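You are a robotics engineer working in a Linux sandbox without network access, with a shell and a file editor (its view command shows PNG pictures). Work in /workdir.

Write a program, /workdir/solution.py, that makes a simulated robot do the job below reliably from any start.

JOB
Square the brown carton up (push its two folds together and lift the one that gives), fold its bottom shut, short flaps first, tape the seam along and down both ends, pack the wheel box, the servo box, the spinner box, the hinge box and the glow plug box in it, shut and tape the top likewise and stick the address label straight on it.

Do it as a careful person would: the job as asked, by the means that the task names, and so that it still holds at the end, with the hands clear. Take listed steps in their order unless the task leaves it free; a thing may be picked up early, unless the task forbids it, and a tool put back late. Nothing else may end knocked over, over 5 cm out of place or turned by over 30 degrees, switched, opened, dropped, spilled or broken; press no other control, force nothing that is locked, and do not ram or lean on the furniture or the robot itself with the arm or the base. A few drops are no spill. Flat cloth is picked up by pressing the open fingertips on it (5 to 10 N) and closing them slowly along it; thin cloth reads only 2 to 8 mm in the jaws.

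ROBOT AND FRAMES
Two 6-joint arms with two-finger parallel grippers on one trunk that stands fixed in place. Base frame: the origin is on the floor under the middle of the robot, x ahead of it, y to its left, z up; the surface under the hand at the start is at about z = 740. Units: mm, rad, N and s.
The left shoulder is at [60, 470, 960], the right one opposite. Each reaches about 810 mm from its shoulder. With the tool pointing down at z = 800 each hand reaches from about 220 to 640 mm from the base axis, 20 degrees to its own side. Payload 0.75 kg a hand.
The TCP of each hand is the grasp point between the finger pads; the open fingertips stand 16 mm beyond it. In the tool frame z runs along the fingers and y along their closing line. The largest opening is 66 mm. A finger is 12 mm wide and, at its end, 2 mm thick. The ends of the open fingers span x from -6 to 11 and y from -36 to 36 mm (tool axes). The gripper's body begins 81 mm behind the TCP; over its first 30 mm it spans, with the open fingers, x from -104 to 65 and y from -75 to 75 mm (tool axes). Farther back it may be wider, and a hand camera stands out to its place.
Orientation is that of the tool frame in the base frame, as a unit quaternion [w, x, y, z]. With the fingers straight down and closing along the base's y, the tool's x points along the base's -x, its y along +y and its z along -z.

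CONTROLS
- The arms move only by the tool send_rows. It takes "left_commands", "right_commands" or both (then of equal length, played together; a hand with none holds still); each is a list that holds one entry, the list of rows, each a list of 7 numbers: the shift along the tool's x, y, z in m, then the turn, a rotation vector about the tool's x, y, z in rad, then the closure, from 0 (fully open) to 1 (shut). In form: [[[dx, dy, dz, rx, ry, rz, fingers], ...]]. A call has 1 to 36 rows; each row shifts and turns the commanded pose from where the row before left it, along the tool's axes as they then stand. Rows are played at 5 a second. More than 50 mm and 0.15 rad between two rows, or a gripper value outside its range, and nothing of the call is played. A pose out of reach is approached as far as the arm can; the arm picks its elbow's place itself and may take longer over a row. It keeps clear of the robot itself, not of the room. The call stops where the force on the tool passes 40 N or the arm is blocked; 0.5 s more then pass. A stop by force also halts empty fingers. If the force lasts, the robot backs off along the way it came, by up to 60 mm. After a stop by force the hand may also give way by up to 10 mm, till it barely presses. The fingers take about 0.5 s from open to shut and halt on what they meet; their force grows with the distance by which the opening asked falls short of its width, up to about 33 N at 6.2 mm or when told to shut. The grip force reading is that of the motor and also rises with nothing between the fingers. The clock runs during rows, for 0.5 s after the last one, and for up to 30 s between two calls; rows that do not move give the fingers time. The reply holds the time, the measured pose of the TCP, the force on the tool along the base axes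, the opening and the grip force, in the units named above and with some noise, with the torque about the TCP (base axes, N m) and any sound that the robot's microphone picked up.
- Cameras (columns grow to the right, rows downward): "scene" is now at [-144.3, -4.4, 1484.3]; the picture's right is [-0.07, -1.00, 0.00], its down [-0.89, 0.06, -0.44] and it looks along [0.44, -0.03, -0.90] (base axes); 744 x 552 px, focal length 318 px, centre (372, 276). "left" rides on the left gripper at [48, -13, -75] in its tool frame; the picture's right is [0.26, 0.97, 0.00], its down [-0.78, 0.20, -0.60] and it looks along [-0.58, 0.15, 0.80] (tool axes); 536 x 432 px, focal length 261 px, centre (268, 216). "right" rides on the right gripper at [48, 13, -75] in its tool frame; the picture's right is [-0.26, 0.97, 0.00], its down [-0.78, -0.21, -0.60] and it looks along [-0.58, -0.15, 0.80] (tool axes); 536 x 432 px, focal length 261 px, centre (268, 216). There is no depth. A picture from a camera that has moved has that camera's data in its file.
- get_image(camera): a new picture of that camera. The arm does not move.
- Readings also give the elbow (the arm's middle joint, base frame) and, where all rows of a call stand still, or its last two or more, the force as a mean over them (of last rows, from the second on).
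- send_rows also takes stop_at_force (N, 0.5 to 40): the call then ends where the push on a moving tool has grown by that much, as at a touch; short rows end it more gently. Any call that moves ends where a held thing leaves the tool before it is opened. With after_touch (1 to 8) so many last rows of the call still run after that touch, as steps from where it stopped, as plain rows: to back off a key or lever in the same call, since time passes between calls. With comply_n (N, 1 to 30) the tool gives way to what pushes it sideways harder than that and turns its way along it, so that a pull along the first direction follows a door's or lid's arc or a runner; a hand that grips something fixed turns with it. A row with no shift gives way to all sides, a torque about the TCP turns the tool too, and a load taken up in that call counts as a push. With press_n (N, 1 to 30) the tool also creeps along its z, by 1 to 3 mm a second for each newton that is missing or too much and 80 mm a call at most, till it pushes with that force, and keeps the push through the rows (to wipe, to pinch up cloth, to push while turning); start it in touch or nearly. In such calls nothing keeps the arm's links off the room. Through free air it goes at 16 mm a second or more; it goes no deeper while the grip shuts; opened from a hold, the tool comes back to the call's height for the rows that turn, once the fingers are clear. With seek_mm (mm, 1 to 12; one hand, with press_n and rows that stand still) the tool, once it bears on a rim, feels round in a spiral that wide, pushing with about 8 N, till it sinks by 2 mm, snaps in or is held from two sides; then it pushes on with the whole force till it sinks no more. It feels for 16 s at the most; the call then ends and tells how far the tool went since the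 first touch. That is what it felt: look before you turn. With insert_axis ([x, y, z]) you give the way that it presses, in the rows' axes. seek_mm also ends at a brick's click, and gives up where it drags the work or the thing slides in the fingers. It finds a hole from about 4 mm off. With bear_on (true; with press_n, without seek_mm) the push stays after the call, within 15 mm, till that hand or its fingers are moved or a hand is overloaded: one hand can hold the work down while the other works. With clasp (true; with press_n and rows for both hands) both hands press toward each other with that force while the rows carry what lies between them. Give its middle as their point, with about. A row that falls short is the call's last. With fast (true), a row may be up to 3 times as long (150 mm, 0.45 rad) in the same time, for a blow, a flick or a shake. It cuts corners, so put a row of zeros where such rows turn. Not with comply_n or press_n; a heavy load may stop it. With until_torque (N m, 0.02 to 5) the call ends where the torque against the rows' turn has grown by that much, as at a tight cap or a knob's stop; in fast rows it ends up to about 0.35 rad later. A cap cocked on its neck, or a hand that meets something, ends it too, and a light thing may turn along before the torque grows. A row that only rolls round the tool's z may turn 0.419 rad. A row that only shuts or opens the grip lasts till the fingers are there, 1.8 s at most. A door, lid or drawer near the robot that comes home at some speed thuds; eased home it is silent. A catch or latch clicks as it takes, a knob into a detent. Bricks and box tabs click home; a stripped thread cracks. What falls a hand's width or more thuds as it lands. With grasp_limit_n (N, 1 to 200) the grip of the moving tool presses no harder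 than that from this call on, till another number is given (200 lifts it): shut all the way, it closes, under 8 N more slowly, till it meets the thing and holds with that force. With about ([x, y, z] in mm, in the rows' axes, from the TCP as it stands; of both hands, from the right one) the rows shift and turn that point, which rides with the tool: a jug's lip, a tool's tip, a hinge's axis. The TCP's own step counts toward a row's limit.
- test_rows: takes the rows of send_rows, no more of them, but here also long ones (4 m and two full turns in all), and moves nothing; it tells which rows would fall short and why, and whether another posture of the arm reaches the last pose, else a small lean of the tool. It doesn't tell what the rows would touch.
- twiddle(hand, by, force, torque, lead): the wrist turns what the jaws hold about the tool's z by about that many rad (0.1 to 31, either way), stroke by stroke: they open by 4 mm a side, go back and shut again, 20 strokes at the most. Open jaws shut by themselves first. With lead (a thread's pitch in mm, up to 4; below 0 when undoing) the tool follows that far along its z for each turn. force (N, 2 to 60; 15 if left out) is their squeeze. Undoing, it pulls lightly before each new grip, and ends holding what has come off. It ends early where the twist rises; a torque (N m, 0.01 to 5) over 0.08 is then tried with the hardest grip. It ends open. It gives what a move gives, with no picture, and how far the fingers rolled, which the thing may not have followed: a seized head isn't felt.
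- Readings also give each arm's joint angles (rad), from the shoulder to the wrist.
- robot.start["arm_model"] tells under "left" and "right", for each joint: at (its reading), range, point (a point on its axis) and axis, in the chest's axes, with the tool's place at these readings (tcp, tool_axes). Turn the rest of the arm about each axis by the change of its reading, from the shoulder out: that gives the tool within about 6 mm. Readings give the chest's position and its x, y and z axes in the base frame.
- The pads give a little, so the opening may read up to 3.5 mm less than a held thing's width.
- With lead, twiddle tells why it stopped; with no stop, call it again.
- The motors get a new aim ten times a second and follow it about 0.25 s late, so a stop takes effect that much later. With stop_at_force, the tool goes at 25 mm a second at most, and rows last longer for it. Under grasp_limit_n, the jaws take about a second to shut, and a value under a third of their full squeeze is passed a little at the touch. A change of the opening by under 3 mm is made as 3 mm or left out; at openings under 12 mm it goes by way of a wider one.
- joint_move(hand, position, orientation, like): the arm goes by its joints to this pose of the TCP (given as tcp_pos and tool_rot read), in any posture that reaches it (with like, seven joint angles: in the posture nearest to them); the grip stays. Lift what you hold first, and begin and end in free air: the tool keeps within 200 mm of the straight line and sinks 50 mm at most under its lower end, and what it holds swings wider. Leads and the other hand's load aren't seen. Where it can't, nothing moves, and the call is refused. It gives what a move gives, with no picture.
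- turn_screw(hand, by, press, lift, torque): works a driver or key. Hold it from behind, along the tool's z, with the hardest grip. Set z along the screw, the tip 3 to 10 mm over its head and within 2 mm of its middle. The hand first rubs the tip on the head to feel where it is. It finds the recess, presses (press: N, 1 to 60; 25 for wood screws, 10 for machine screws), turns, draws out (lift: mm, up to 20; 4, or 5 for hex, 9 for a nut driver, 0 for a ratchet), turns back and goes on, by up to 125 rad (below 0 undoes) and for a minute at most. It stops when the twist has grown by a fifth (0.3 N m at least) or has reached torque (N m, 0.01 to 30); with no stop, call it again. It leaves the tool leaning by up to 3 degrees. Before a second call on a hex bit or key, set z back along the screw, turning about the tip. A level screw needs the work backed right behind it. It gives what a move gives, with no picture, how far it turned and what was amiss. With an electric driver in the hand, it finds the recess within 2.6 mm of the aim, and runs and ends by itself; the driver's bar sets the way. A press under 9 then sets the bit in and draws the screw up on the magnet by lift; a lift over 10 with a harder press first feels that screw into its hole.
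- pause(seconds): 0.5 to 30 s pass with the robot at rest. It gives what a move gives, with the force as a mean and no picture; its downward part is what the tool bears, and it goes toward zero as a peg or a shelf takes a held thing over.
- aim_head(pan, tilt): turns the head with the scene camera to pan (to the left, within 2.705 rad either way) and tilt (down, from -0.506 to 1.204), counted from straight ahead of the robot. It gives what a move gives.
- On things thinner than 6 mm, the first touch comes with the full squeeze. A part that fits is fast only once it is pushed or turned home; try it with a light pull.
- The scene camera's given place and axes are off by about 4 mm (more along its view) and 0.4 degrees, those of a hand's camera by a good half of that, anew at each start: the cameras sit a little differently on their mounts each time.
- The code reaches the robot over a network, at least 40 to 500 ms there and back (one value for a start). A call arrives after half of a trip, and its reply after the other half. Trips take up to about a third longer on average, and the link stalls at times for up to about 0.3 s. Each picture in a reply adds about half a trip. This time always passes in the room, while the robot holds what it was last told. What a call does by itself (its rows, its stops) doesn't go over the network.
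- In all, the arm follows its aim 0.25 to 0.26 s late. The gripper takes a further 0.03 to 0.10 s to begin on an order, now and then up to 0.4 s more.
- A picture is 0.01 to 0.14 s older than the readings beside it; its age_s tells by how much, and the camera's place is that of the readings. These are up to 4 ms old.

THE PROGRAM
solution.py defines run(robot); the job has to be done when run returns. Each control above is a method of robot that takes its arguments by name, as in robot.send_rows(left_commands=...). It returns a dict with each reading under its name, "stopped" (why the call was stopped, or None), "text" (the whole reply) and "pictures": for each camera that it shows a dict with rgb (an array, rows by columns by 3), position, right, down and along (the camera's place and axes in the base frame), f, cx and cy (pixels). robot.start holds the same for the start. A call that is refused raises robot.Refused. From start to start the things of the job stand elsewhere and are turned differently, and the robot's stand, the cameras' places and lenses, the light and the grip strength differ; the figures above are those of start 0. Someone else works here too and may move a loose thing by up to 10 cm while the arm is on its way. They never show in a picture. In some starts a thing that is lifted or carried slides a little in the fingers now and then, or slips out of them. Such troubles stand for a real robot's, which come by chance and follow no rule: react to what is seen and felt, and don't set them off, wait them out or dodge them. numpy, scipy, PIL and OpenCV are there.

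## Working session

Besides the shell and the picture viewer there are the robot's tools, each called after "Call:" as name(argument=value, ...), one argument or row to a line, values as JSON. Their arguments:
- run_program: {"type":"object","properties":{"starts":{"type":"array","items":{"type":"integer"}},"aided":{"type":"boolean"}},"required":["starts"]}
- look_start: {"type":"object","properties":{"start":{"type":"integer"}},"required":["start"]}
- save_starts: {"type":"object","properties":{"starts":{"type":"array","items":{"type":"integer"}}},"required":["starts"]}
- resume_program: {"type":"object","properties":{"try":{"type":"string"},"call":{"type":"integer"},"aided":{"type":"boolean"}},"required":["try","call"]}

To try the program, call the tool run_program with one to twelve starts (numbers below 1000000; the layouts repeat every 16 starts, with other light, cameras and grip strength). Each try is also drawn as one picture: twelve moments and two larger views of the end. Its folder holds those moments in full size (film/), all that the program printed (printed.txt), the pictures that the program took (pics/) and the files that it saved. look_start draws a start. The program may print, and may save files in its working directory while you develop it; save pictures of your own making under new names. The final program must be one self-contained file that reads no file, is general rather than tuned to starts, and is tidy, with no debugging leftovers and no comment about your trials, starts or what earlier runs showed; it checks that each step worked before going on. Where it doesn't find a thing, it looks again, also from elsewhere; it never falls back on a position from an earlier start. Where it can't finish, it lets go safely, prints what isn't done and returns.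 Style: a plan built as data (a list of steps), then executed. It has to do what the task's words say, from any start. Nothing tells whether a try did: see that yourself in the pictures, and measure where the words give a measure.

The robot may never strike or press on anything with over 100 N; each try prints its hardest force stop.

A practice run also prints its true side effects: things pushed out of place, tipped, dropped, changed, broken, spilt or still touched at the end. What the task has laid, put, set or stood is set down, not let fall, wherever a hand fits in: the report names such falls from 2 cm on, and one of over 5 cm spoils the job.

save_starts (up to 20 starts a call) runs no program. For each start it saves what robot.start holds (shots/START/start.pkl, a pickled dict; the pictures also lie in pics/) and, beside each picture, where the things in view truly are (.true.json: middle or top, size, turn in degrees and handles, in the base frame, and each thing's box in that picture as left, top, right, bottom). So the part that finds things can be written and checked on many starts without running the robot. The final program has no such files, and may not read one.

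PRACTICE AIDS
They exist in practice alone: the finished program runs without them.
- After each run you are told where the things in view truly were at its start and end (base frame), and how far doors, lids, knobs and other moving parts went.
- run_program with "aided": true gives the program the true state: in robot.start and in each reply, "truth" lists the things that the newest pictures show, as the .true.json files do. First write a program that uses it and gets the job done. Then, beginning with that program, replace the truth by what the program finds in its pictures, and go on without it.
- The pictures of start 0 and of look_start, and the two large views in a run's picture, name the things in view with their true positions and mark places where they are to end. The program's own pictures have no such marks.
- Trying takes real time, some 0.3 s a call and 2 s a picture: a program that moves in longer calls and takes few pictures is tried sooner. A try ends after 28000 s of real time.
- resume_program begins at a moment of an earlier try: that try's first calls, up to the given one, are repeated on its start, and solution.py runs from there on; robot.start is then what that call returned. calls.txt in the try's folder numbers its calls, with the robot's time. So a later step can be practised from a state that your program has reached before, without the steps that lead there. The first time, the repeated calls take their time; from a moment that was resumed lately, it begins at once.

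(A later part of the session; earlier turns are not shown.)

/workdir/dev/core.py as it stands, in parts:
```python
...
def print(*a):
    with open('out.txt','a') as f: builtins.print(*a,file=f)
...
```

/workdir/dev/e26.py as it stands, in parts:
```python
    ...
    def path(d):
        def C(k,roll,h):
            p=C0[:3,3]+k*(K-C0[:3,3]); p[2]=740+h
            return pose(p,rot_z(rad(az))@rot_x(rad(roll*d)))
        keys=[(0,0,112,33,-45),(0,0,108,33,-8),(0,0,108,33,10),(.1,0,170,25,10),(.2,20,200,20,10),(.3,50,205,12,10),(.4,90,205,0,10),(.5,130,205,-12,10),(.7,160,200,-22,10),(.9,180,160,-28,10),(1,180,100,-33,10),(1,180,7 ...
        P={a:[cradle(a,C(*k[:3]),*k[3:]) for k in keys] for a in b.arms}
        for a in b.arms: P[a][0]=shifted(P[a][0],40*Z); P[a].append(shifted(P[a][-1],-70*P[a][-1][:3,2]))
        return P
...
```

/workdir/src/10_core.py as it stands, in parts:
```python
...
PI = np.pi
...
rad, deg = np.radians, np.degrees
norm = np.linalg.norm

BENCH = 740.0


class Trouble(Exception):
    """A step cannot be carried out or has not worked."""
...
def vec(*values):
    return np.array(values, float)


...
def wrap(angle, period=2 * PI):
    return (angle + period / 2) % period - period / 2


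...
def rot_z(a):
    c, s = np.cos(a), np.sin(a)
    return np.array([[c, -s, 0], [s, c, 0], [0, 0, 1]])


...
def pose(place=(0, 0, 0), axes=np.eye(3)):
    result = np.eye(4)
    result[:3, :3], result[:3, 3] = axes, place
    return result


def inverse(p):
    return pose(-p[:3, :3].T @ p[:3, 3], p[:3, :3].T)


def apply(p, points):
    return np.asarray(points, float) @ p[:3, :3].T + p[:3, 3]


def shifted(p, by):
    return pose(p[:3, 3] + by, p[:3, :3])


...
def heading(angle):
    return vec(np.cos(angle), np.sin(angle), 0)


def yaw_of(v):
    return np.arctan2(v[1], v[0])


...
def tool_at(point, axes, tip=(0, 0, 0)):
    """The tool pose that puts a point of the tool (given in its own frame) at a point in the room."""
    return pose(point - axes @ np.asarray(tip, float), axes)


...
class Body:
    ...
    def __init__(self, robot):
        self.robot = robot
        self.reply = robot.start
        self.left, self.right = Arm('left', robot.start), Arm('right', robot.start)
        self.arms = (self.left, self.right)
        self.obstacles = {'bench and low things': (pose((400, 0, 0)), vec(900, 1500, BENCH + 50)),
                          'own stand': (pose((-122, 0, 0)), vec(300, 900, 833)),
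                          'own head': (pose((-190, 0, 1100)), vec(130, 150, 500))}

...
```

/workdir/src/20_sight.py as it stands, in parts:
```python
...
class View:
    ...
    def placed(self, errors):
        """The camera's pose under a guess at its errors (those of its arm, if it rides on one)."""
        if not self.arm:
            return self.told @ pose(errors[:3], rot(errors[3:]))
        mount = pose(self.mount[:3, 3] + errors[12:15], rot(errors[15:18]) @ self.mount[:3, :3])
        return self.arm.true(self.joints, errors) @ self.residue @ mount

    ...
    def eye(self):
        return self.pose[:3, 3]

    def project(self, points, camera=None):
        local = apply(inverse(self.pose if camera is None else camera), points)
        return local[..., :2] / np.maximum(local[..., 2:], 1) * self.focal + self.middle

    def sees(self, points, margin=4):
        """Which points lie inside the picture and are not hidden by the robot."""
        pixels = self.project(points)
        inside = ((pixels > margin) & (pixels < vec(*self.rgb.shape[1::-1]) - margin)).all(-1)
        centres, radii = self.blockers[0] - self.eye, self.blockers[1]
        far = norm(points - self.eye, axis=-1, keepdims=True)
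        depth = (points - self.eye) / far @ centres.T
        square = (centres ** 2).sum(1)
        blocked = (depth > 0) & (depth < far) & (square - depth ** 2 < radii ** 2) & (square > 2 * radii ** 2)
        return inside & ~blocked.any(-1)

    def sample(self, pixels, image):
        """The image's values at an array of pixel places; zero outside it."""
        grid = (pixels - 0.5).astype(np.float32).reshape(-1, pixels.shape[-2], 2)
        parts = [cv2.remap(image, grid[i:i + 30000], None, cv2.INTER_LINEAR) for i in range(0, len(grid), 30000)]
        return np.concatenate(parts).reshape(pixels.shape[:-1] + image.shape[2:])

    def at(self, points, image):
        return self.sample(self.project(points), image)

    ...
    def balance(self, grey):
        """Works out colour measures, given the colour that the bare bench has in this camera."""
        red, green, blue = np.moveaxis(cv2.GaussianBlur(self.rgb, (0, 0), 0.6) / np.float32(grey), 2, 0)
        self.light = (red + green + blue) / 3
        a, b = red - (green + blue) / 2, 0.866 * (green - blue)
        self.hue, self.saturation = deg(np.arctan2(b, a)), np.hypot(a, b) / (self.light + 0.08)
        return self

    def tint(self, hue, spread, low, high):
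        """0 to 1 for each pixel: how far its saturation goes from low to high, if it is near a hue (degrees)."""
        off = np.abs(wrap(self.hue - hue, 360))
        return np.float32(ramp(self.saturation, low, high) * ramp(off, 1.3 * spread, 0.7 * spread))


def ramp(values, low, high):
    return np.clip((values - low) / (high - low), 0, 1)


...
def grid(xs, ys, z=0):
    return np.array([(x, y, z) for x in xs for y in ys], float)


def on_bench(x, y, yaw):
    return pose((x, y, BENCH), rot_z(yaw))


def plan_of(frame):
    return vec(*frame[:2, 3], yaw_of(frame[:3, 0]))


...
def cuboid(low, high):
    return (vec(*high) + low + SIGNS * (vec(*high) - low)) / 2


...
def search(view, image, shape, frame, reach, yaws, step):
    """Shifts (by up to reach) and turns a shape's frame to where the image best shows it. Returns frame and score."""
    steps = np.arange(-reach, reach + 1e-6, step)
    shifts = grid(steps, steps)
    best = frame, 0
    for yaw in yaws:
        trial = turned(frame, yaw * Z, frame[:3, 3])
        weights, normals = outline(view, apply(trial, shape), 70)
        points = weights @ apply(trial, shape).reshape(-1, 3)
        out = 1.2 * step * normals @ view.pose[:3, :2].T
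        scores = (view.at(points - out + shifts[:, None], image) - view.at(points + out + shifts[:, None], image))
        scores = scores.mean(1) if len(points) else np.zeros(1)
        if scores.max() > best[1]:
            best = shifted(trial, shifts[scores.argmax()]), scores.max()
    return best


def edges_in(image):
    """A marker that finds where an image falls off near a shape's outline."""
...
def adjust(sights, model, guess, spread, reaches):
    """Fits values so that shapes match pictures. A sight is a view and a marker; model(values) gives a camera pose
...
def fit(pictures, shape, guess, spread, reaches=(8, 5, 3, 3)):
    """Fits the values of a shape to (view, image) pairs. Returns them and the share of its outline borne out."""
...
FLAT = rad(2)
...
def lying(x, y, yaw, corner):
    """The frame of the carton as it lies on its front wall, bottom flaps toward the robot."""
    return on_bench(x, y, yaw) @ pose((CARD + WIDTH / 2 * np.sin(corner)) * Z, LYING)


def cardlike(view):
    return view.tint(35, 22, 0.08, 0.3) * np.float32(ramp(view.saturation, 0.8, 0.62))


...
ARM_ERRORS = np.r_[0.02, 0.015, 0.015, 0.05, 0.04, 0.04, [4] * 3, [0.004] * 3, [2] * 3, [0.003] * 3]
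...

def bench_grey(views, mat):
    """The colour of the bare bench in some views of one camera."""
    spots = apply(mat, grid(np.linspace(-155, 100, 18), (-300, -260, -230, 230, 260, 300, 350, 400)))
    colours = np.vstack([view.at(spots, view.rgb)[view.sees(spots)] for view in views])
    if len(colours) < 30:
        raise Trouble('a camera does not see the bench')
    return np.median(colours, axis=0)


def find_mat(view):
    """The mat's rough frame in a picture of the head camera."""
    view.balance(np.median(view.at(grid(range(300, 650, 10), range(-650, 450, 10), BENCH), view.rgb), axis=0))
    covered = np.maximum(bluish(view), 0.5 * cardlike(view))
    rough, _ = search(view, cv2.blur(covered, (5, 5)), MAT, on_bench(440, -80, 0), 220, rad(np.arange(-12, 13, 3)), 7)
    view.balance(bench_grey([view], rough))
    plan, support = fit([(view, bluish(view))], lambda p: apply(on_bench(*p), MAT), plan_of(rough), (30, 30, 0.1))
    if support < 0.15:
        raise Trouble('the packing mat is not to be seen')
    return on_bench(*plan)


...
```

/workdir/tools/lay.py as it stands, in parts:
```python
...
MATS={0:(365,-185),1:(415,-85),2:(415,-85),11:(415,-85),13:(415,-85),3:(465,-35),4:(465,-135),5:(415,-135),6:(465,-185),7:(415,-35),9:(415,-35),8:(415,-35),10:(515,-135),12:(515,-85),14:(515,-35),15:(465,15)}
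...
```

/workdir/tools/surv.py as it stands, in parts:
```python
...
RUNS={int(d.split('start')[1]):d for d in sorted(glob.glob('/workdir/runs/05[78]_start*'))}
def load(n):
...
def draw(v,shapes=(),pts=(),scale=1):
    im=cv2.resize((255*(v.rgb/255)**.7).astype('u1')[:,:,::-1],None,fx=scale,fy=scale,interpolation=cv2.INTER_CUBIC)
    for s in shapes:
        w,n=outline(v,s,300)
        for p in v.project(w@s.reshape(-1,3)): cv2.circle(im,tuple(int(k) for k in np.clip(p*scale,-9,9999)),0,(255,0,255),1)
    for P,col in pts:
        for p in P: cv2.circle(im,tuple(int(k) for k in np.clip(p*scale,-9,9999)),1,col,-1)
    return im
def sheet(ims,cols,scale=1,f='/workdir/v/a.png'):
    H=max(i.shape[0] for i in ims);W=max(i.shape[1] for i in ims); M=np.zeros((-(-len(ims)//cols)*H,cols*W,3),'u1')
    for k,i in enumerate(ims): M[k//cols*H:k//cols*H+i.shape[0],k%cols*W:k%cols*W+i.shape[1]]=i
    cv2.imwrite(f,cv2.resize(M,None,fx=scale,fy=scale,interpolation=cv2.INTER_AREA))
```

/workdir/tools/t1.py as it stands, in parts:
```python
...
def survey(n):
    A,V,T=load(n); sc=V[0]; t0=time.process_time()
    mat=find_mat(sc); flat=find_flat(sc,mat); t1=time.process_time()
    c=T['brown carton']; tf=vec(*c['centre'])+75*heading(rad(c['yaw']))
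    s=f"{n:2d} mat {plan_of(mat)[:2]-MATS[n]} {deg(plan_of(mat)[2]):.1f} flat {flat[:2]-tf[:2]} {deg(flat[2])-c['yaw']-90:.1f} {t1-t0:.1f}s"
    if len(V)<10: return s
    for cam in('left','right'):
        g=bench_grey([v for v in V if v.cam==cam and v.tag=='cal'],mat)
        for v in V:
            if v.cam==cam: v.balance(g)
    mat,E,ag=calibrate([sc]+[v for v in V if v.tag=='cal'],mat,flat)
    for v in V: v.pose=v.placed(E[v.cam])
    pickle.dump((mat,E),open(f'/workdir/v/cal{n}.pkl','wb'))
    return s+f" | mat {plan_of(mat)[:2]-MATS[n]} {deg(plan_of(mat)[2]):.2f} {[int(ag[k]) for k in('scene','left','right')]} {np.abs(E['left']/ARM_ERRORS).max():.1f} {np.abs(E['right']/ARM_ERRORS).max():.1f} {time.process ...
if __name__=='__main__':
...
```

View /workdir/v/a.png

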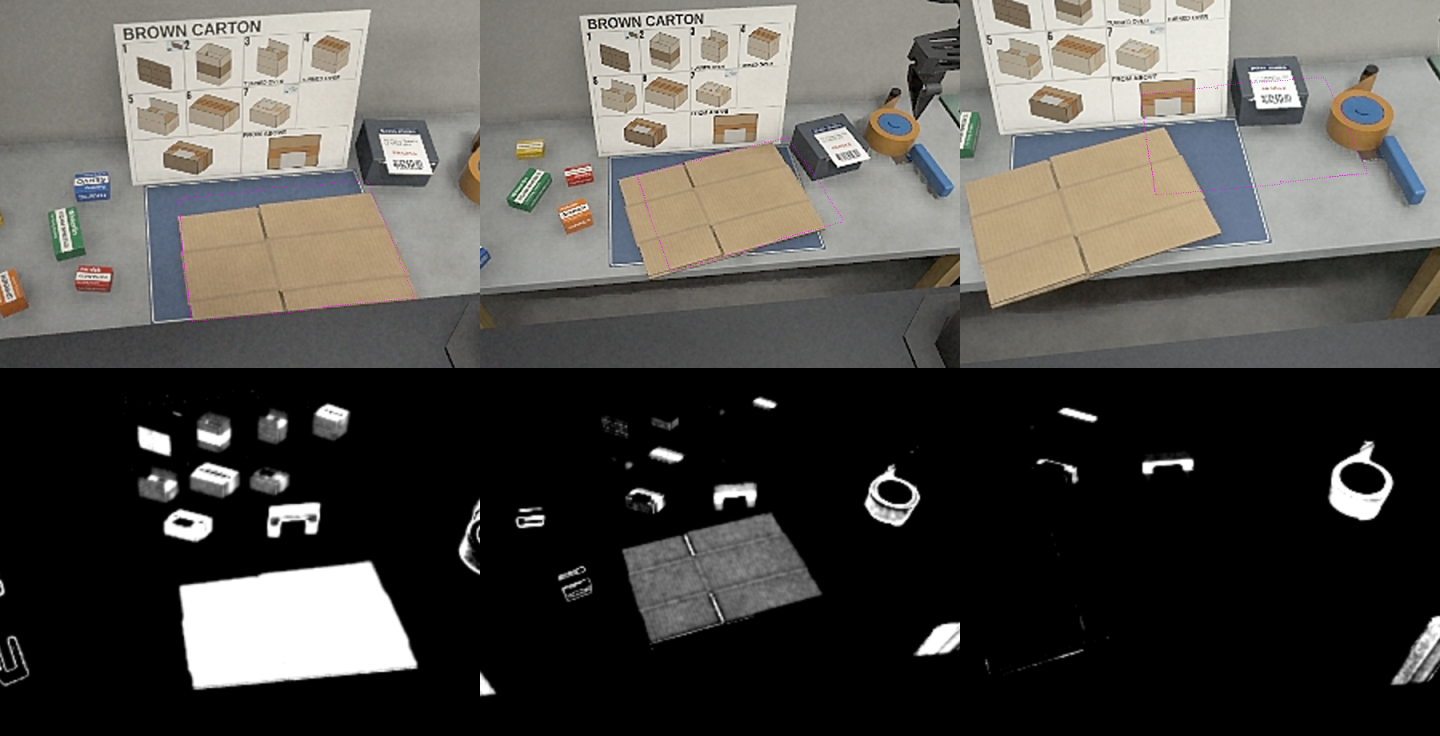

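```bash
cd /workdir && python3 - <<'E'
s=open('src/20_sight.py').read()
s=s.replace('''        return inside & ~blocked.any(-1)
''','''        share = (STAND[0] + 3 - self.eye[0]) / (points[..., 0] - self.eye[0] + 1e-9)
        behind_stand = (share > 0) & (self.eye[2] + share * (points[..., 2] - self.eye[2]) < STAND[2] + 3) & (share < 1)
        return inside & ~blocked.any(-1) & ~behind_stand & (points[..., 0] > STAND[0])
''')
s=s.replace('''        scores = (view.at(points - out + shifts[:, None], image) - view.at(points + out + shifts[:, None], image))
        scores = scores.mean(1) if len(points) else np.zeros(1)
''','''        places = points + shifts[:, None]
        falls = view.at(places - out, image) - view.at(places + out, image)
        scores = (falls * ~view.behind_stand(places + out)).mean(1) if len(points) else np.zeros(1)
''')
s=s.replace('''        share = (STAND[0] + 3 - self.eye[0]) / (points[..., 0] - self.eye[0] + 1e-9)
        behind_stand = (share > 0) & (self.eye[2] + share * (points[..., 2] - self.eye[2]) < STAND[2] + 3) & (share < 1)
        return inside & ~blocked.any(-1) & ~behind_stand & (points[..., 0] > STAND[0])
''','''        return inside & ~blocked.any(-1) & ~self.behind_stand(points)

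    def behind_stand(self, points):
        share = np.clip((STAND_FRONT + 3 - self.eye[0]) / np.maximum(points[..., 0] - self.eye[0], 1), 0, 1)
        return (self.eye[2] + share * (points[..., 2] - self.eye[2]) < STAND_TOP + 3) | (points[..., 0] < STAND_FRONT)
''')
a=s.index('def bench_grey'); b=s.index('def find_mat')
s=s[:a]+'''def bench_grey(views):
    """The colour of the bare bench in some views of one camera."""
    spots = grid(range(250, 600, 12), range(-650, 500, 12), BENCH)
    colours = np.vstack([view.at(spots, view.rgb)[view.sees(spots)] for view in views])
    colours = colours[np.ptp(colours, axis=1) < 0.2 * colours.mean(1)]
    if len(colours) < 30:
        raise Trouble('a camera does not see the bench')
    light = colours.mean(1)
    return colours[(light >= np.percentile(light, 45)) & (light <= np.percentile(light, 75))].mean(0)


'''+s[b:]
s=s.replace('''    view.balance(np.median(view.at(grid(range(300, 650, 10), range(-650, 450, 10), BENCH), view.rgb), axis=0))
''','').replace('''    view.balance(bench_grey([view], rough))
''','')
open('src/20_sight.py','w').write(s)
s=open('src/10_core.py').read()
s=s.replace('BENCH = 740.0\n','BENCH = 740.0\nSTAND_FRONT, STAND_TOP = 178.0, 833.0\n').replace("(pose((-122, 0, 0)), vec(300, 900, 833))","(pose((STAND_FRONT - 300, 0, 0)), vec(300, 900, STAND_TOP))")
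open('src/10_core.py','w').write(s)
s=open('tools/t1.py').read()
s=s.replace("mat=find_mat(sc)","sc.balance(bench_grey([sc])); mat=find_mat(sc)").replace("=='cal'],mat)\n        for","=='cal'])\n        for")
s=s.replace("return s+f\" | mat","card=apply(lying(*flat,FLAT),grid(range(-150,151,20),(0,),0)+grid([0],[0],30)); s+=' '+str([(round(float(np.median(v.hue[cardlike(v)>.5]))),round(float(np.median(v.saturation[cardlike(v)>.5])),2)) for v in (sc,V[5],V[6])])\n    return s+f\" | mat")
open('tools/t1.py','w').write(s)
E
cd tools && OMP_NUM_THREADS=1 python3 t1.py
```

```text
 0 mat [ 3.9 -0.2] 0.3 flat [6.4 0.7] -0.0 0.5s [(36, 0.53), (31, 0.39), (31, 0.41)] | mat [-0.9 -0.7] -0.34 [152, 894, 1028] 1.8 1.8 3.5s
 1 mat [ 0.4 -3.1] 0.1 flat [ 0.2 -1.2] 0.0 0.5s [(35, 0.5), (32, 0.4), (32, 0.41)] | mat [0.8 1.6] 0.12 [230, 1180, 965] 1.2 2.0 3.4s
 2 mat [6.2 1.7] -0.0 flat [3.7 3.9] -0.4 0.5s [(35, 0.51), (32, 0.41), (32, 0.41)] | mat [2.5 2.2] 0.15 [264, 1124, 1250] 1.6 1.7 3.3s
[ 20.1   2.1   4.3 -76.6 -15.8 -20. ] [ 0.4 -0.9 -0.5]
[ 14.6  -3.4  -4.2 -35.  -32.3  26.5] [-2.   1.4 -1.5]
 3 mat [  7.  -10.8] 0.4 flat [ 4.8 -7.5] 0.1 0.5s [(36, 0.51), (31, 0.41), (32, 0.41)] | mat [-0.4 -3.4] -0.09 [258, 1172, 1204] 2.0 1.0 3.3s
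 4 mat [ 1.1 -4.8] 0.0 flat [-0.2 -3.6] -0.4 0.5s [(36, 0.53), (33, 0.4), (32, 0.41)] | mat [1.5 0.2] 0.09 [237, 1087, 1070] 1.4 1.1 3.3s
 5 mat [-5.2 -7.8] -0.4 flat [-0.3 -3. ] -0.1 0.5s
 6 mat [-0.9 -1.8] 0.4 flat [-0.9  0.3] -0.0 0.5s [(35, 0.51), (32, 0.33), (32, 0.42)] | mat [ 4.4 -1.6] -0.20 [198, 944, 1003] 1.5 1.1 3.1s
 8 mat [-11.3  -9.3] 1.1 flat [-8.1 -6.3] 1.1 0.5s [(36, 0.5), (32, 0.4), (31, 0.42)] | mat [-4.7  0.6] 0.27 [219, 1033, 1065] 2.6 1.7 3.1s
 9 mat [-2.3 -2. ] -0.3 flat [-1.7 -2. ] -0.8 0.5s [(36, 0.53), (31, 0.4), (32, 0.4)] | mat [-5.9  1.9] 0.29 [219, 1142, 1118] 1.7 1.2 3.2s
10 mat [ 3.  -0.8] 0.1 flat [ 2.7 -2. ] 0.1 0.5s [(36, 0.55), (32, 0.41), (33, 0.41)] | mat [-0.5 -3.7] -0.13 [248, 1127, 1194] 1.7 1.9 3.2s
12 mat [-11.1   4.3] -0.1 flat [-8.8  0.8] -1.2 0.5s [(35, 0.54), (32, 0.4), (33, 0.4)] | mat [-5.4 -2.1] -0.28 [194, 1092, 1119] 1.6 1.2 3.2s
14 mat [-8.4  6.1] 1.1 flat [-7.2  3.7] 0.9 0.5s [(35, 0.48), (29, 0.41), (33, 0.4)] | mat [-2.1  1.2] 0.60 [188, 966, 1132] 2.6 1.6 3.5s
15 mat [ 1.8 -6.1] 0.0 flat [ 0.3 -3.2] -0.3 0.5s [(36, 0.45), (33, 0.4), (33, 0.4)] | mat [-0.4  0.2] -0.06 [263, 1186, 1203] 1.3 1.5 3.3s
```

```bash
cd /workdir/tools && sed -i 's/ramp(view.saturation, 0.8, 0.62)/ramp(view.saturation, 0.92, 0.72)/' ../src/20_sight.py && cat >> surv.py <<'E'
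def ready(n):
    """views balanced and placed; D maps true base frame to the calibrated datum"""
    A,V,T=load(n); mat,E=pickle.load(open(f'/workdir/v/cal{n}.pkl','rb'))
    for cam in E:
        g=bench_grey([v for v in V if v.cam==cam and v.tag in('cal','park')])
        for v in V:
            if v.cam==cam: v.balance(g); v.pose=v.placed(E[cam])
    return A,V,T,mat,mat@inverse(on_bench(*MATS[n],0))
GOOD=[n for n in sorted(RUNS) if n!=5]
E
cat > /tmp/a.py <<'E'
import sys; sys.path.insert(0,'/workdir/tools')
from surv import *
st={}; Z_=[]
for n in GOOD:
    A,V,T,mat,D=ready(n); E=pickle.load(open(f'/workdir/v/cal{n}.pkl','rb'))[1]; Z_+=[E['left']/ARM_ERRORS,E['right']/ARM_ERRORS]
    for name in ('wheel box','servo box','spinner box','hinge box','glow plug box','handle','roll','hub'):
        if 'box' in name:
            t=T[name]; l,w,h=t['size']; P=apply(D@on_bench(*t['centre'][:2],rad(t['yaw'])),grid(np.linspace(-l/2+4,l/2-4,14),np.linspace(-w/2+3,w/2-3,14),h))
        else:
            t=T['blue tape gun']; G=D@pose(t['handles'][0],rot_z(rad(t['yaw']))) if 'handles' in t else None
            if G is None: continue
            P=apply(G,{'handle':grid(range(-40,41,5),(-3,0,3),16),'roll':vec(133,25.5,25)+44*np.array([heading(a) for a in range(30)]),'hub':vec(133,25.5,25)+20*np.array([heading(a) for a in range(30)])}[name])
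        for v in V:
            if v.cam=='scene' or v.tag==name or (v.tag=='gun' and 'box' not in name):
                s=v.at(P,np.float32(v.saturation)); hu=v.sample(np.floor(v.project(P))+.5,np.float32(v.hue)); k=s>=np.percentile(s,65)
                st.setdefault((name,v.cam),[]).append((np.median(hu[k]),np.median(s[k]),np.median(v.at(P,v.light)[k])))
for k,a in st.items(): a=np.array(a); print(k,len(a),np.percentile(a,(0,50,100),axis=0).T.round(2).tolist())
print(np.sqrt((np.array(Z_)**2).mean(0)).round(1))
E
python3 /tmp/a.py
```

```text
('wheel box', 'scene') 12 [[132.7, 136.62, 138.21], [0.25, 0.4, 0.54], [0.43, 0.55, 0.69]]
('wheel box', 'left') 11 [[139.01, 140.67, 141.58], [0.59, 0.66, 0.69], [0.37, 0.5, 0.66]]
('servo box', 'scene') 12 [[-137.2, -136.46, -134.94], [0.44, 0.66, 0.79], [0.5, 0.65, 0.83]]
('servo box', 'left') 11 [[-138.28, -137.4, 0.0], [0.0, 0.98, 1.03], [0.0, 0.57, 0.94]]
('spinner box', 'scene') 12 [[17.73, 20.64, 22.18], [0.55, 0.85, 1.05], [0.68, 0.84, 0.96]]
('spinner box', 'left') 11 [[17.66, 21.43, 23.72], [0.9, 1.3, 1.45], [0.61, 0.71, 0.92]]
('hinge box', 'scene') 12 [[42.95, 44.15, 44.87], [0.58, 0.68, 0.8], [0.78, 0.93, 1.09]]
('hinge box', 'left') 11 [[43.88, 45.54, 46.69], [1.0, 1.19, 1.31], [0.58, 0.78, 0.95]]
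('glow plug box', 'scene') 12 [[2.92, 3.82, 4.99], [0.54, 0.78, 0.94], [0.51, 0.71, 0.91]]
('glow plug box', 'left') 11 [[2.09, 3.45, 3.91], [0.89, 1.4, 1.57], [0.41, 0.52, 0.69]]
('handle', 'scene') 12 [[-144.85, -144.31, -143.9], [0.72, 0.76, 0.8], [0.72, 0.77, 0.89]]
('handle', 'right') 10 [[-142.18, -141.21, -140.21], [0.43, 0.51, 0.55], [0.56, 0.73, 0.87]]
('roll', 'scene') 12 [[30.41, 30.83, 31.5], [0.81, 0.87, 0.91], [0.71, 0.78, 0.95]]
('roll', 'right') 10 [[30.82, 31.31, 31.55], [0.93, 0.95, 0.96], [0.7, 0.78, 0.83]]
('hub', 'scene') 12 [[-144.87, -144.29, -143.98], [0.76, 0.78, 0.81], [0.64, 0.7, 0.82]]
('hub', 'right') 10 [[-144.72, -144.4, -144.09], [0.74, 0.78, 0.8], [0.62, 0.71, 0.76]]
[0.6 0.3 0.4 0.8 0.6 1.  0.6 0.5 0.7 1.2 1.1 0.1 0.9 0.8 0.7 0.7 0.8 0.1]
```

```bash
cd /workdir/tools && cat > /tmp/a.py <<'E'
import sys; sys.path.insert(0,'/workdir/tools')
from surv import *
ims=[]
for n in (2,10):
    A,V,T,mat,D=ready(n)
    t=T['blue tape gun']; G=D@pose(t['handles'][0],rot_z(rad(t['yaw']))); t=T['address label']; LB=D@pose(t['centre'],rot_z(rad(t['yaw']+90)))
    roll=np.array([vec(133,25.5,z)+52*heading(a) for a in np.arange(24)*PI/12 for z in(-25,25)])[None]
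    for v in V:
        if v.tag=='gun': ims.append(draw(v,[apply(G,roll),apply(G,cuboid((-60,-9.5,-16),(60,9.5,16))[None])],scale=1.2)[:420])
        if v.tag[:5]=='label': ims.append(draw(v,[apply(LB,cuboid((-57,-38,0),(57,38,0))[None]),apply(LB,cuboid((-33,-60,-75),(85,60,0))[None])],scale=1.2)[:420])
sheet(ims,3)
E
python3 /tmp/a.py
```

```text
(no output)
```

View /workdir/v/a.png

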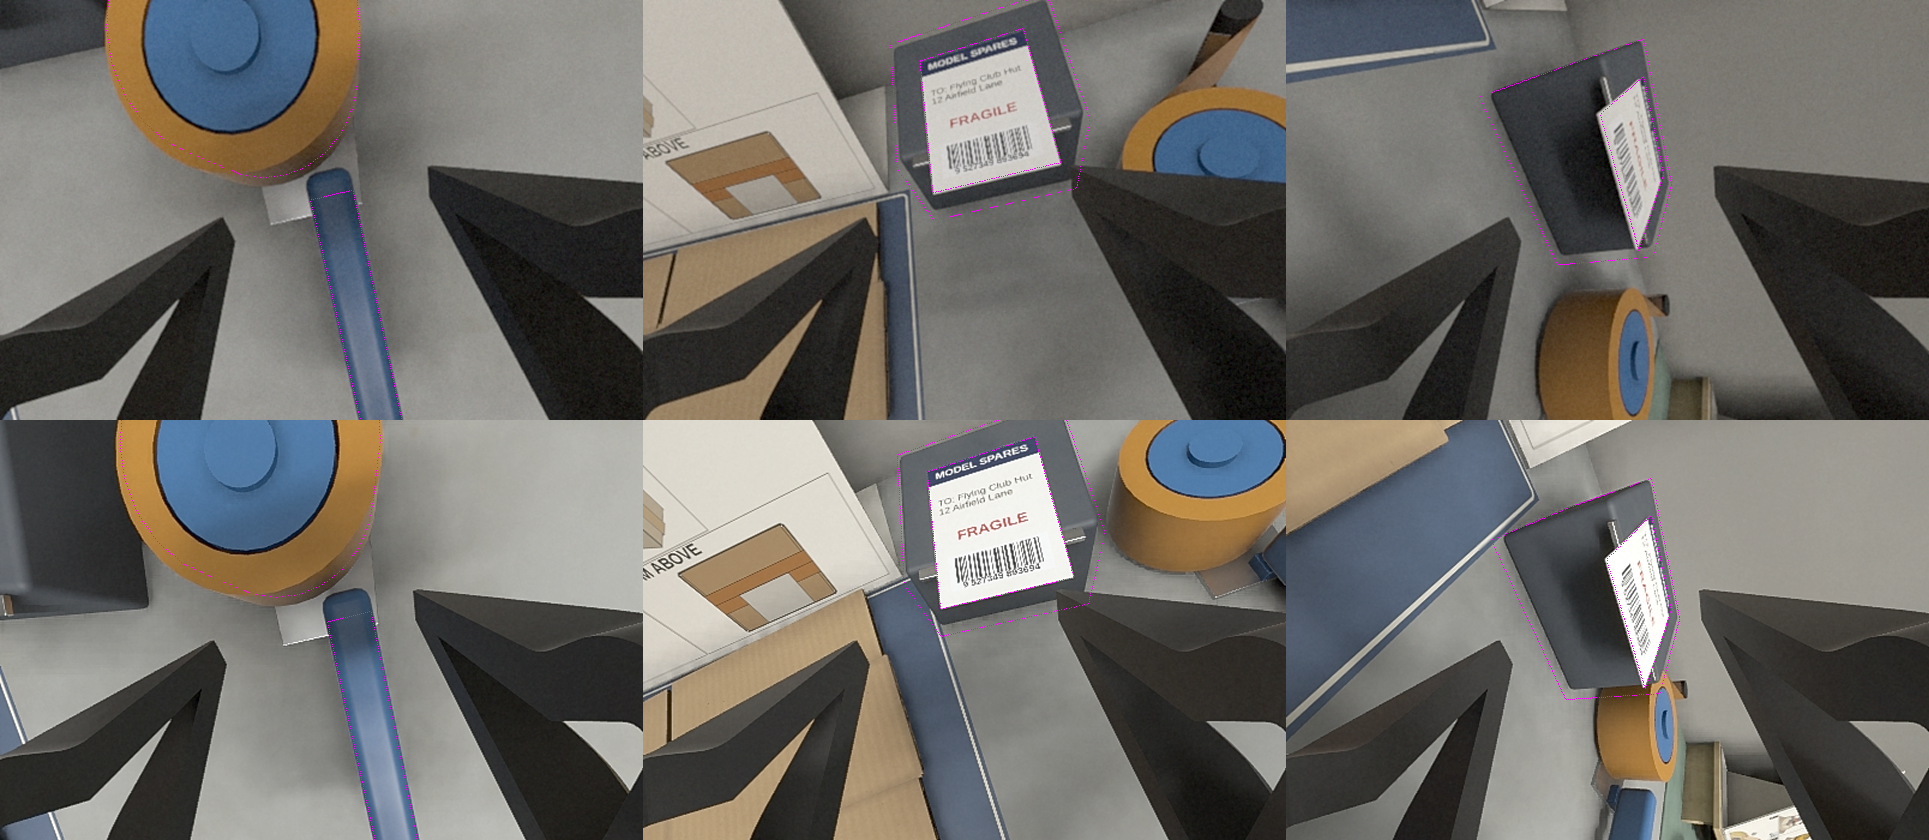

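```bash
cd /workdir/tools && cat > /tmp/a.py <<'E'
import sys; sys.path.insert(0,'/workdir/tools')
from surv import *
GS=[];LS=[]
for n in GOOD:
    A,V,T,mat,D=ready(n)
    t=T['address label']; LB=D@pose(t['centre'],rot_z(rad(t['yaw']+90)))
    t=T['blue tape gun'] if 'blue tape gun' in T else {}
    for v in V:
        if v.cam=='right' and v.tag!='cal' and 'handles' in t: GS.append((v,D@pose(t['handles'][0],rot_z(rad(t['yaw'])))))
        if v.tag[:5]=='label': LS.append((v,LB)); 
        if v.tag=='label' or v.cam=='scene': print(v.cam[0],[round(float(np.median(v.at(apply(LB,P),v.light))),2) for P in (grid(range(-50,30,4),(-35,35),0),grid(range(-20,70,4),(-48,48),0),grid([-31],range(-40,40,4),-50))],end=' ')
def go(S,img,shape,guess,spread):
    r=adjust([(v,edges_in(img(v))) for v,_ in S],lambda p:[(v.pose,apply(F,shape(p))) for v,F in S],vec(*guess),vec(*spread),(12,6,3)); print(r[0],r[1].sum(0))
print()
go(GS,lambda v:v.tint(31,10,.4,.7),lambda p:np.array([vec(p[0],p[1],z)+p[2]*heading(a) for a in np.arange(32)*PI/16 for z in p[3:]])[None],(133,25.5,52,-25,25),[5]*5)
def handle(p): return np.array([(x,p[2]+s*y,k*z) for x in p[:2] for s in(1,-1) for k in(1,-1) for y,z in((p[3],p[4]-5),(p[3]-4,p[4]))])[None]
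go(GS,lambda v:v.tint(217,20,.1,.3),handle,(-60,68,0,10,16),[5]*5)
go(LS,lambda v:np.float32(ramp(v.light,.7,1.5)),lambda p:cuboid((p[0],-p[2],p[3]),(p[1],p[2],p[3]))[None],(-57,38,38,0),[5]*4)
go(LS,lambda v:np.float32(ramp(v.light,.85,.55)),lambda p:cuboid((p[0],-p[2],-75),(p[1],p[2],p[3]))[None],(-30,85,56,-1),[5]*4)
E
python3 /tmp/a.py
```

```text
s [1.96, 0.54, 0.34] r [2.1, 0.62, 0.34] s [1.67, 0.46, 0.33] r [1.96, 0.56, 0.34] s [1.74, 0.48, 0.35] r [1.83, 0.5, 0.29] s [1.74, 0.51, 0.3] r [2.04, 0.6, 0.37] s [1.84, 0.5, 0.29] r [1.97, 0.58, 0.34] s [1.64, 0.5, 0.28] s [1.81, 0.53, 0.34] r [0.07, 0.29, 0.4] s [1.63, 0.48, 0.32] r [1.93, 0.55, 0.32] s [2.07, 0.59, 0.3] r [1.97, 0.58, 0.33] s [1.8, 0.51, 0.28] r [2.05, 0.59, 0.36] s [1.8, 0.54, 0.34] r [1.85, 0.53, 0.33] s [1.65, 0.52, 0.32] r [2.0, 0.62, 0.36] 
[130.98  27.34  53.33 -24.77  23.18] [2742 4456]
[-56.17  69.74   0.12  10.58  16.36] [2843 3648]
[-57.6   42.72  38.46  -1.2 ] [2650 3148]
[-24.22  84.27  58.86  -2.63] [1880 2654]
```

```bash
cd /workdir && cat > src/30_finders.py <<'E'
# ---------------------------------------------------------------- the boxes, the tape gun and the label

BOXES = {'hinge box': (vec(58, 40, 20), 45), 'glow plug box': (vec(56, 36, 22), 3), 'wheel box': (vec(92, 50, 26), 138),
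         'servo box': (vec(62, 45, 30), 223), 'spinner box': (vec(56, 42, 40), 20)}  # size and hue

# The gun's frame lies in its handle: x toward the roller, y toward the roll, z up as it lies on the bench.
ROLL_MIDDLE = vec(131, 27.3, 0)
ROLL = np.array([[ROLL_MIDDLE + 53.3 * heading(a) + z * Z for a in np.arange(32) * PI / 16 for z in (-25, 23)]])
HANDLE = np.array([[(x, s * y, k * z) for x in (-56, 70) for s in (1, -1) for k in (1, -1)
                    for y, z in ((10.5, 11.4), (6.5, 16.4))]])
GUN_HEIGHT = 29.0

# The label's frame lies in its middle, x toward its printed header.
LABEL_HALF, FEEDER_HEIGHT = vec(57, 38, 0), 74.0
LABEL_WHITE = cuboid((-57, -38, 0), (42.5, 38, 0))[None]
FEEDER = cuboid((-24, -58, -FEEDER_HEIGHT), (84, 58, -1.5))[None]


def densest(view, image, region, height, blur):
    """Where in a region (frame, half sizes) an image is fullest at some height over the bench, and how full."""
    frame, half = region
    xs, ys = (np.arange(-h, h + 1, 3) for h in half)
    points = apply(frame, grid(xs, ys)).reshape(len(xs), len(ys), 3) * (1, 1, 0) + (BENCH + height) * Z
    plan = cv2.GaussianBlur(view.at(points, image) * view.sees(points), (0, 0), blur / 3)
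    return points.reshape(-1, 3)[plan.argmax()], plan.max()


def filled(view, image, middle, radius):
    """The convex patch that the image's marks span within some distance of a point."""
    patch = np.zeros(image.shape, np.uint8)
    size = view.focal * radius / ((middle - view.eye) @ view.pose[:3, 2])
    cv2.circle(patch, view.project(middle).astype(int).tolist(), int(size), 1, -1)
    marks = cv2.morphologyEx(patch * (image > 0.5), cv2.MORPH_OPEN, np.ones((2, 2), np.uint8), anchor=(0, 0))
    count, parts, stats, _ = cv2.connectedComponentsWithStats(np.roll(marks, (-1, -1), (0, 1)) * 0 + patch * (image > 0.5))
    areas = stats[1:, cv2.CC_STAT_AREA]
    patch[:] = 0
    if count > 1:
        large = np.isin(parts, 1 + np.flatnonzero(areas > 0.08 * areas.max()))
        cv2.fillConvexPoly(patch, cv2.convexHull(cv2.findNonZero(np.uint8(large))), 1)
    return cv2.GaussianBlur(np.float32(patch), (0, 0), 0.7)


def find_box(view, name, region):
    """A box's frame on the bench and its size as it lies (length, width, height), or None."""
    size, hue = BOXES[name]
    vivid = 0.6 if view.arm else 0.5 if hue > 200 else 0.42 if hue < 90 else 0.2
    image = view.tint(hue, 8 if hue < 90 else 20, 0.8 * vivid, 1.2 * vivid)
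    middle, fullness = densest(view, image, region, size[2] * 0.7, 14)
    if fullness < 0.12:
        return None
    image = filled(view, image, middle, norm(size) / 2 + 22)
    results = []
    for order, handicap in (((0, 1, 2), 0), ((0, 2, 1), 0.15), ((1, 2, 0), 0.15)):
        lie = size[list(order)]
        shape = cuboid(lie * (-0.5, -0.5, 0), lie * (0.5, 0.5, 1))[None]
        rough, _ = search(view, image, shape, on_bench(*middle[:2], 0), 21, rad(np.arange(0, 180, 10)), 3)
        plan, support = fit([(view, image)], lambda p: apply(on_bench(*p), shape), plan_of(rough), (10, 10, 0.2), (6, 3))
        results.append((support - handicap, on_bench(*plan), lie))
        if results[0][0] > 0.75:
            break
    support, frame, lie = max(results, key=lambda result: result[0])
    return (frame, lie) if support > 0.45 else None


def gun_sights(view):
    return [(view, edges_in(view.tint(31, 9, 0.5, 0.75))), (view, edges_in(view.tint(217, 18, 0.15, 0.4)))]


def find_gun(view, region):
    """The frame of the tape gun as it lies on the bench, or None."""
    hub, fullness = densest(view, view.tint(217, 18, 0.45, 0.65), region, 52, 24)
    if fullness < 0.4:
        return None
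    blue, yaws = view.tint(217, 18, 0.2, 0.4), rad(np.arange(-180, 180, 3))
    frames = [tool_at(hub - 23 * Z, rot_z(yaw), ROLL_MIDDLE) for yaw in yaws]
    spine = np.array([apply(frame, grid(range(-40, 61, 5), [0], 14)) for frame in frames])
    rough = plan_of(frames[np.argmax((view.at(spine, blue) * view.sees(spine)).sum(1))])

    def model(plan):
        frame = shifted(on_bench(*plan), GUN_HEIGHT * Z)
        return [(view.pose, apply(frame, ROLL)), (view.pose, apply(frame, HANDLE))]

    plan, counts = adjust(gun_sights(view), model, rough, vec(20, 20, 0.1), (16, 8, 4, 3) if view.arm else (5, 3, 2))
    if (counts[:, 0] < np.maximum(0.35 * counts[:, 1], 12)).any():
        return None
    return shifted(on_bench(*plan), GUN_HEIGHT * Z)


def whitish(view):
    return np.float32(ramp(view.light, 1.05, 1.55) * ramp(view.saturation, 0.3, 0.2))


def find_label(view, region):
    """The frame of the label as it lies on its feeder, or None."""
    dark, white = np.float32(ramp(view.light, 0.9, 0.6)), whitish(view)
    size = int(view.focal * 16 / norm(region[0][:3, 3] - view.eye)) // 2 * 2 + 1
    white = cv2.morphologyEx(white, cv2.MORPH_CLOSE, np.ones((size, size), np.uint8))
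    middle, fullness = densest(view, white, region, FEEDER_HEIGHT, 24)
    if fullness < 0.5:
        return None
    rough, _ = search(view, white, LABEL_WHITE, pose(middle), 36, rad(np.arange(-36, 37, 4)), 3)

    def model(plan):
        frame = shifted(on_bench(*plan), FEEDER_HEIGHT * Z)
        return [(view.pose, apply(frame, LABEL_WHITE)), (view.pose, apply(frame, FEEDER))]

    sights = [(view, edges_in(white)), (view, edges_in(dark))]
    plan, counts = adjust(sights, model, plan_of(rough), vec(10, 10, 0.1), (8, 4, 3) if view.arm else (4, 2))
    return shifted(on_bench(*plan), FEEDER_HEIGHT * Z) if counts[0, 0] > max(0.6 * counts[0, 1], 20) else None
E
python3 - <<'E'
s=open('/workdir/src/30_finders.py').read()
s=s.replace("""    marks = cv2.morphologyEx(patch * (image > 0.5), cv2.MORPH_OPEN, np.ones((2, 2), np.uint8), anchor=(0, 0))
    count, parts, stats, _ = cv2.connectedComponentsWithStats(np.roll(marks, (-1, -1), (0, 1)) * 0 + patch * (image > 0.5))
""","""    count, parts, stats, _ = cv2.connectedComponentsWithStats(patch * (image > 0.5))
""")
open('/workdir/src/30_finders.py','w').write(s)
E
cat > tools/t2.py <<'E'
from surv import *
import time
def err(F,G,per=360):
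    if F is None: return '  NONE  '
    d=inverse(G)@F; return '%3.0f%3.0f%3.0f|'%(d[0,3],d[1,3],wrap(deg(yaw_of(d[:3,0])),per))
for n in sorted(RUNS):
    if n==5:
        A,V,T=load(n); V[0].balance(bench_grey(V)); mat=find_mat(V[0]); D=mat@inverse(on_bench(*MATS[n],0))
    else: A,V,T,mat,D=ready(n)
    sc=V[0]; s=h=''; t0=time.process_time()
    for name in BOXES:
        G=D@on_bench(*T[name]['centre'][:2],rad(T[name]['yaw'])); r=find_box(sc,name,(mat@pose((60,200,0)),(260,420)))
        s+=err(r and r[0],G,180)+('*' if r and r[1][2]!=BOXES[name][0][2] else ' ')
        for v in V:
            if v.tag==name: r=find_box(v,name,(G,(130,130))); h+=err(r and r[0],G,180)+('*' if r and r[1][2]!=BOXES[name][0][2] else ' ')
    t=T.get('blue tape gun',{}); G=D@pose(t['handles'][0],rot_z(rad(t['yaw']))) if 'handles' in t else pose()
    s+=' G'+err(find_gun(sc,(mat@pose((90,-440,0)),(200,170))),G)
    t=T['address label']; LB=D@pose(t['centre'],rot_z(rad(t['yaw']+90))); s+=' L'+err(find_label(sc,(mat@pose((120,-320,0)),(170,100))),LB)
    for v in V:
        if v.tag=='gun': h+=' G'+err(find_gun(v,(G@pose(ROLL_MIDDLE),(120,120))),G)
        if v.tag=='label': h+=' L'+err(find_label(v,(LB,(70,70))),LB)
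    print('%2d'%n,s,'\n  ',h,'%.1fs'%(time.process_time()-t0))
E
cd tools && OMP_NUM_THREADS=1 python3 t2.py
```

```text
 0   2  0 -0|  -0  1  1|  -1 -1 -0|  -1 28  8|   0  1  0|  G  3 -2 -0| L  3 -0  0| 
     0 -1  0|  -1  1 -0|   NONE    -1 -1  0|   0 -1  0|  G  3 -1  0| L  1 -0  0| 1.0s
 1  -1  2 -0|   3  3  2|   1  3  0|   2  2  3|  -3  1  1|  G -1 -2 -0| L  1 -2  1| 
    -0 -0  0|  -0  1 -0|   NONE    -0 -0 -0|  -0 -0 -0|  G  1 -1  1| L -1 -1  0| 0.9s
 2  -0  1  0|   1 -2  1|   1 -1 -1|   8  8-37|   1  1 -1|  G  0 -1 -0| L -1 -0 -0| 
     1  1 -0|  -0 -0 -0|   NONE    -3 -0 -0|  -2 -1 -1|  G  0  0 -0| L -1  0 -0| 1.0s
 3   3  1  1|   1  3 -1|  -1  3 -2|   0  2 11|*  2  3  2|  G  2 -2 -0| L  1 -0 -0| 
     1 -0 -0|  -0 -1 -1|   NONE     2 -0 -1|   3 -4 -1|  G  0 -0  0| L -1 -0  0| 1.0s
 4   4 -2 -1|   1 -1  0|   1  3  1|  -0  2 -1|  -1  2  3|  G  1 -1 -2| L -1 -1 -0| 
    -2 -1 -3|   NONE     NONE     3  1 -0|   4 -0 -0|  G  1 -0  0| L -0 -0 -0| 1.1s
 5  -5 -4-12|   5 -4 -1|  -7  6 -0|   NONE     2 -3  3|  G 10  5 -0| L  6  7  1| 
    0.6s
 6   2 -2  1|   1  0 -0|   1  1 -2|   0  0 -6|  -1  1 -0|  G  1 -2 -1| L  1 -2 -1| 
    0.5s
 8  -0 -1 -1|   0 -0  0|   1  1  0|  -1 -2 -6|   1 -1 -2|  G  2 -2 -1| L  1 -0  1| 
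    -1  0 -0|  -2  1 -1|   NONE     NONE     NONE    G  1  0  0| L  NONE   1.0s
 9  -2 -3  2|   2  0  0|   1  2  1|   3  3  9|   3 -2 -2|  G  1 -2 -1| L  1 -2 -0| 
    -3  1 -1|   1 -3  0|   NONE     5 -1  2|   1 -3 -1|  G  2 -1  0| L  0  0  0| 1.0s
10   2  0 -2|  -1 -0  0|   2  1  0|   1  0 -4|   0  0  1|  G  1 -2 -1| L  2  0  1| 
     1 -0 -1|   0 -1  0|   NONE     NONE    -1 -4  1|  G  NONE   L  1 -0 -0| 1.0s
12  -2  1  2|  -0  2 -0|  -1  1  1|   3 -1  9|  -1  0  1|  G  4 -3 -1| L  2 -0 -1| 
    -2  1 -1|   2  1 -0| -27 -8 -0|* -3 -4  0|   2  3  1|  G -0  0 -0| L -1  0 -0| 1.1s
14  -1 -2 -0|   2  1  0| -20  1  1|  -2  3 -3|   1 -0 -1|  G -0 -2 -1| L  0 -1 -1| 
    -0 -4 -0|   4  1  0|   NONE     NONE    -3  2 -0|  G -2  1 -0| L -0  1 -1| 1.2s
15   1  1 -1|   0  1  0|  -2  2 -0|   0  0 -7|  -1 -2 -2|  G  1 -2 -0| L  1 -0  0| 
     1 -1 -0|   1 -1 -1|   NONE    -4  0 -1|  -4  1  1|  L  0 -1  0| 1.0s
```

```bash
cd /workdir/tools && python3 - <<'E'
s=open('/workdir/src/30_finders.py').read()
s=s.replace("    vivid = 0.6 if view.arm else 0.5 if hue > 200 else 0.42 if hue < 90 else 0.2\n","    vivid = 0.25 if 90 < hue < 200 else 0.6 if view.arm else 0.45\n")
open('/workdir/src/30_finders.py','w').write(s)
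E
cat > /tmp/a.py <<'E'
import sys; sys.path.insert(0,'/workdir/tools')
from surv import *
ims=[]
for n,name in ((4,'glow plug box'),(8,'servo box'),(8,'spinner box'),(10,'servo box'),(14,'servo box'),(9,'servo box'),(15,'spinner box'),(14,'hinge box'),(10,'gun'),(8,'label')):
    A,V,T,mat,D=ready(n); v=[v for v in V if v.tag==name][0]; sh=[]
    if 'box' in name:
        z=BOXES[name][0]; sh=[apply(D@on_bench(*T[name]['centre'][:2],rad(T[name]['yaw'])),cuboid(z*(-.5,-.5,0),z*(.5,.5,1))[None])]
    ims.append(cv2.resize(draw(v,sh),None,fx=.7,fy=.7,interpolation=cv2.INTER_AREA)); print(n,name,v.joints)
for n in (0,2,3,9,12):
    A,V,T,mat,D=ready(n); v=V[0]; name='servo box'; c=v.project(vec(*T[name]['centre'])).astype(int); cr=lambda im:cv2.resize(im[c[1]-30:c[1]+30,c[0]-19:c[0]+19],None,fx=5,fy=5,interpolation=0)
    ims.append(np.hstack([cr(draw(v)),cv2.cvtColor(cr((v.tint(223,20,0,1)*255).astype('u1')),8)]))
sheet(ims,5)
E
python3 /tmp/a.py
```

```text
4 glow plug box [ 0.6   0.69  1.31 -0.    0.77 -0.75]
8 servo box [ 0.59  0.38  1.75 -0.    0.96 -0.05]
8 spinner box [ 0.36  0.58  1.35  0.02  0.84 -1.16]
10 servo box [ 0.52  0.44  1.65 -0.01  1.05 -1.82]
14 servo box [-0.06  0.21  2.02 -0.01  0.91  1.63]
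9 servo box [ 0.32 -0.05  2.38 -0.    0.81  0.34]
15 spinner box [ 0.46  0.04  2.21 -0.01  0.89  2.59]
14 hinge box [ 0.17  0.51  1.57 -0.01  1.   -0.91]
10 gun [-0.27  0.36  2.01  0.43  0.29  2.53]
8 label [0.03 0.16 2.35 1.02 0.03 2.06]
```

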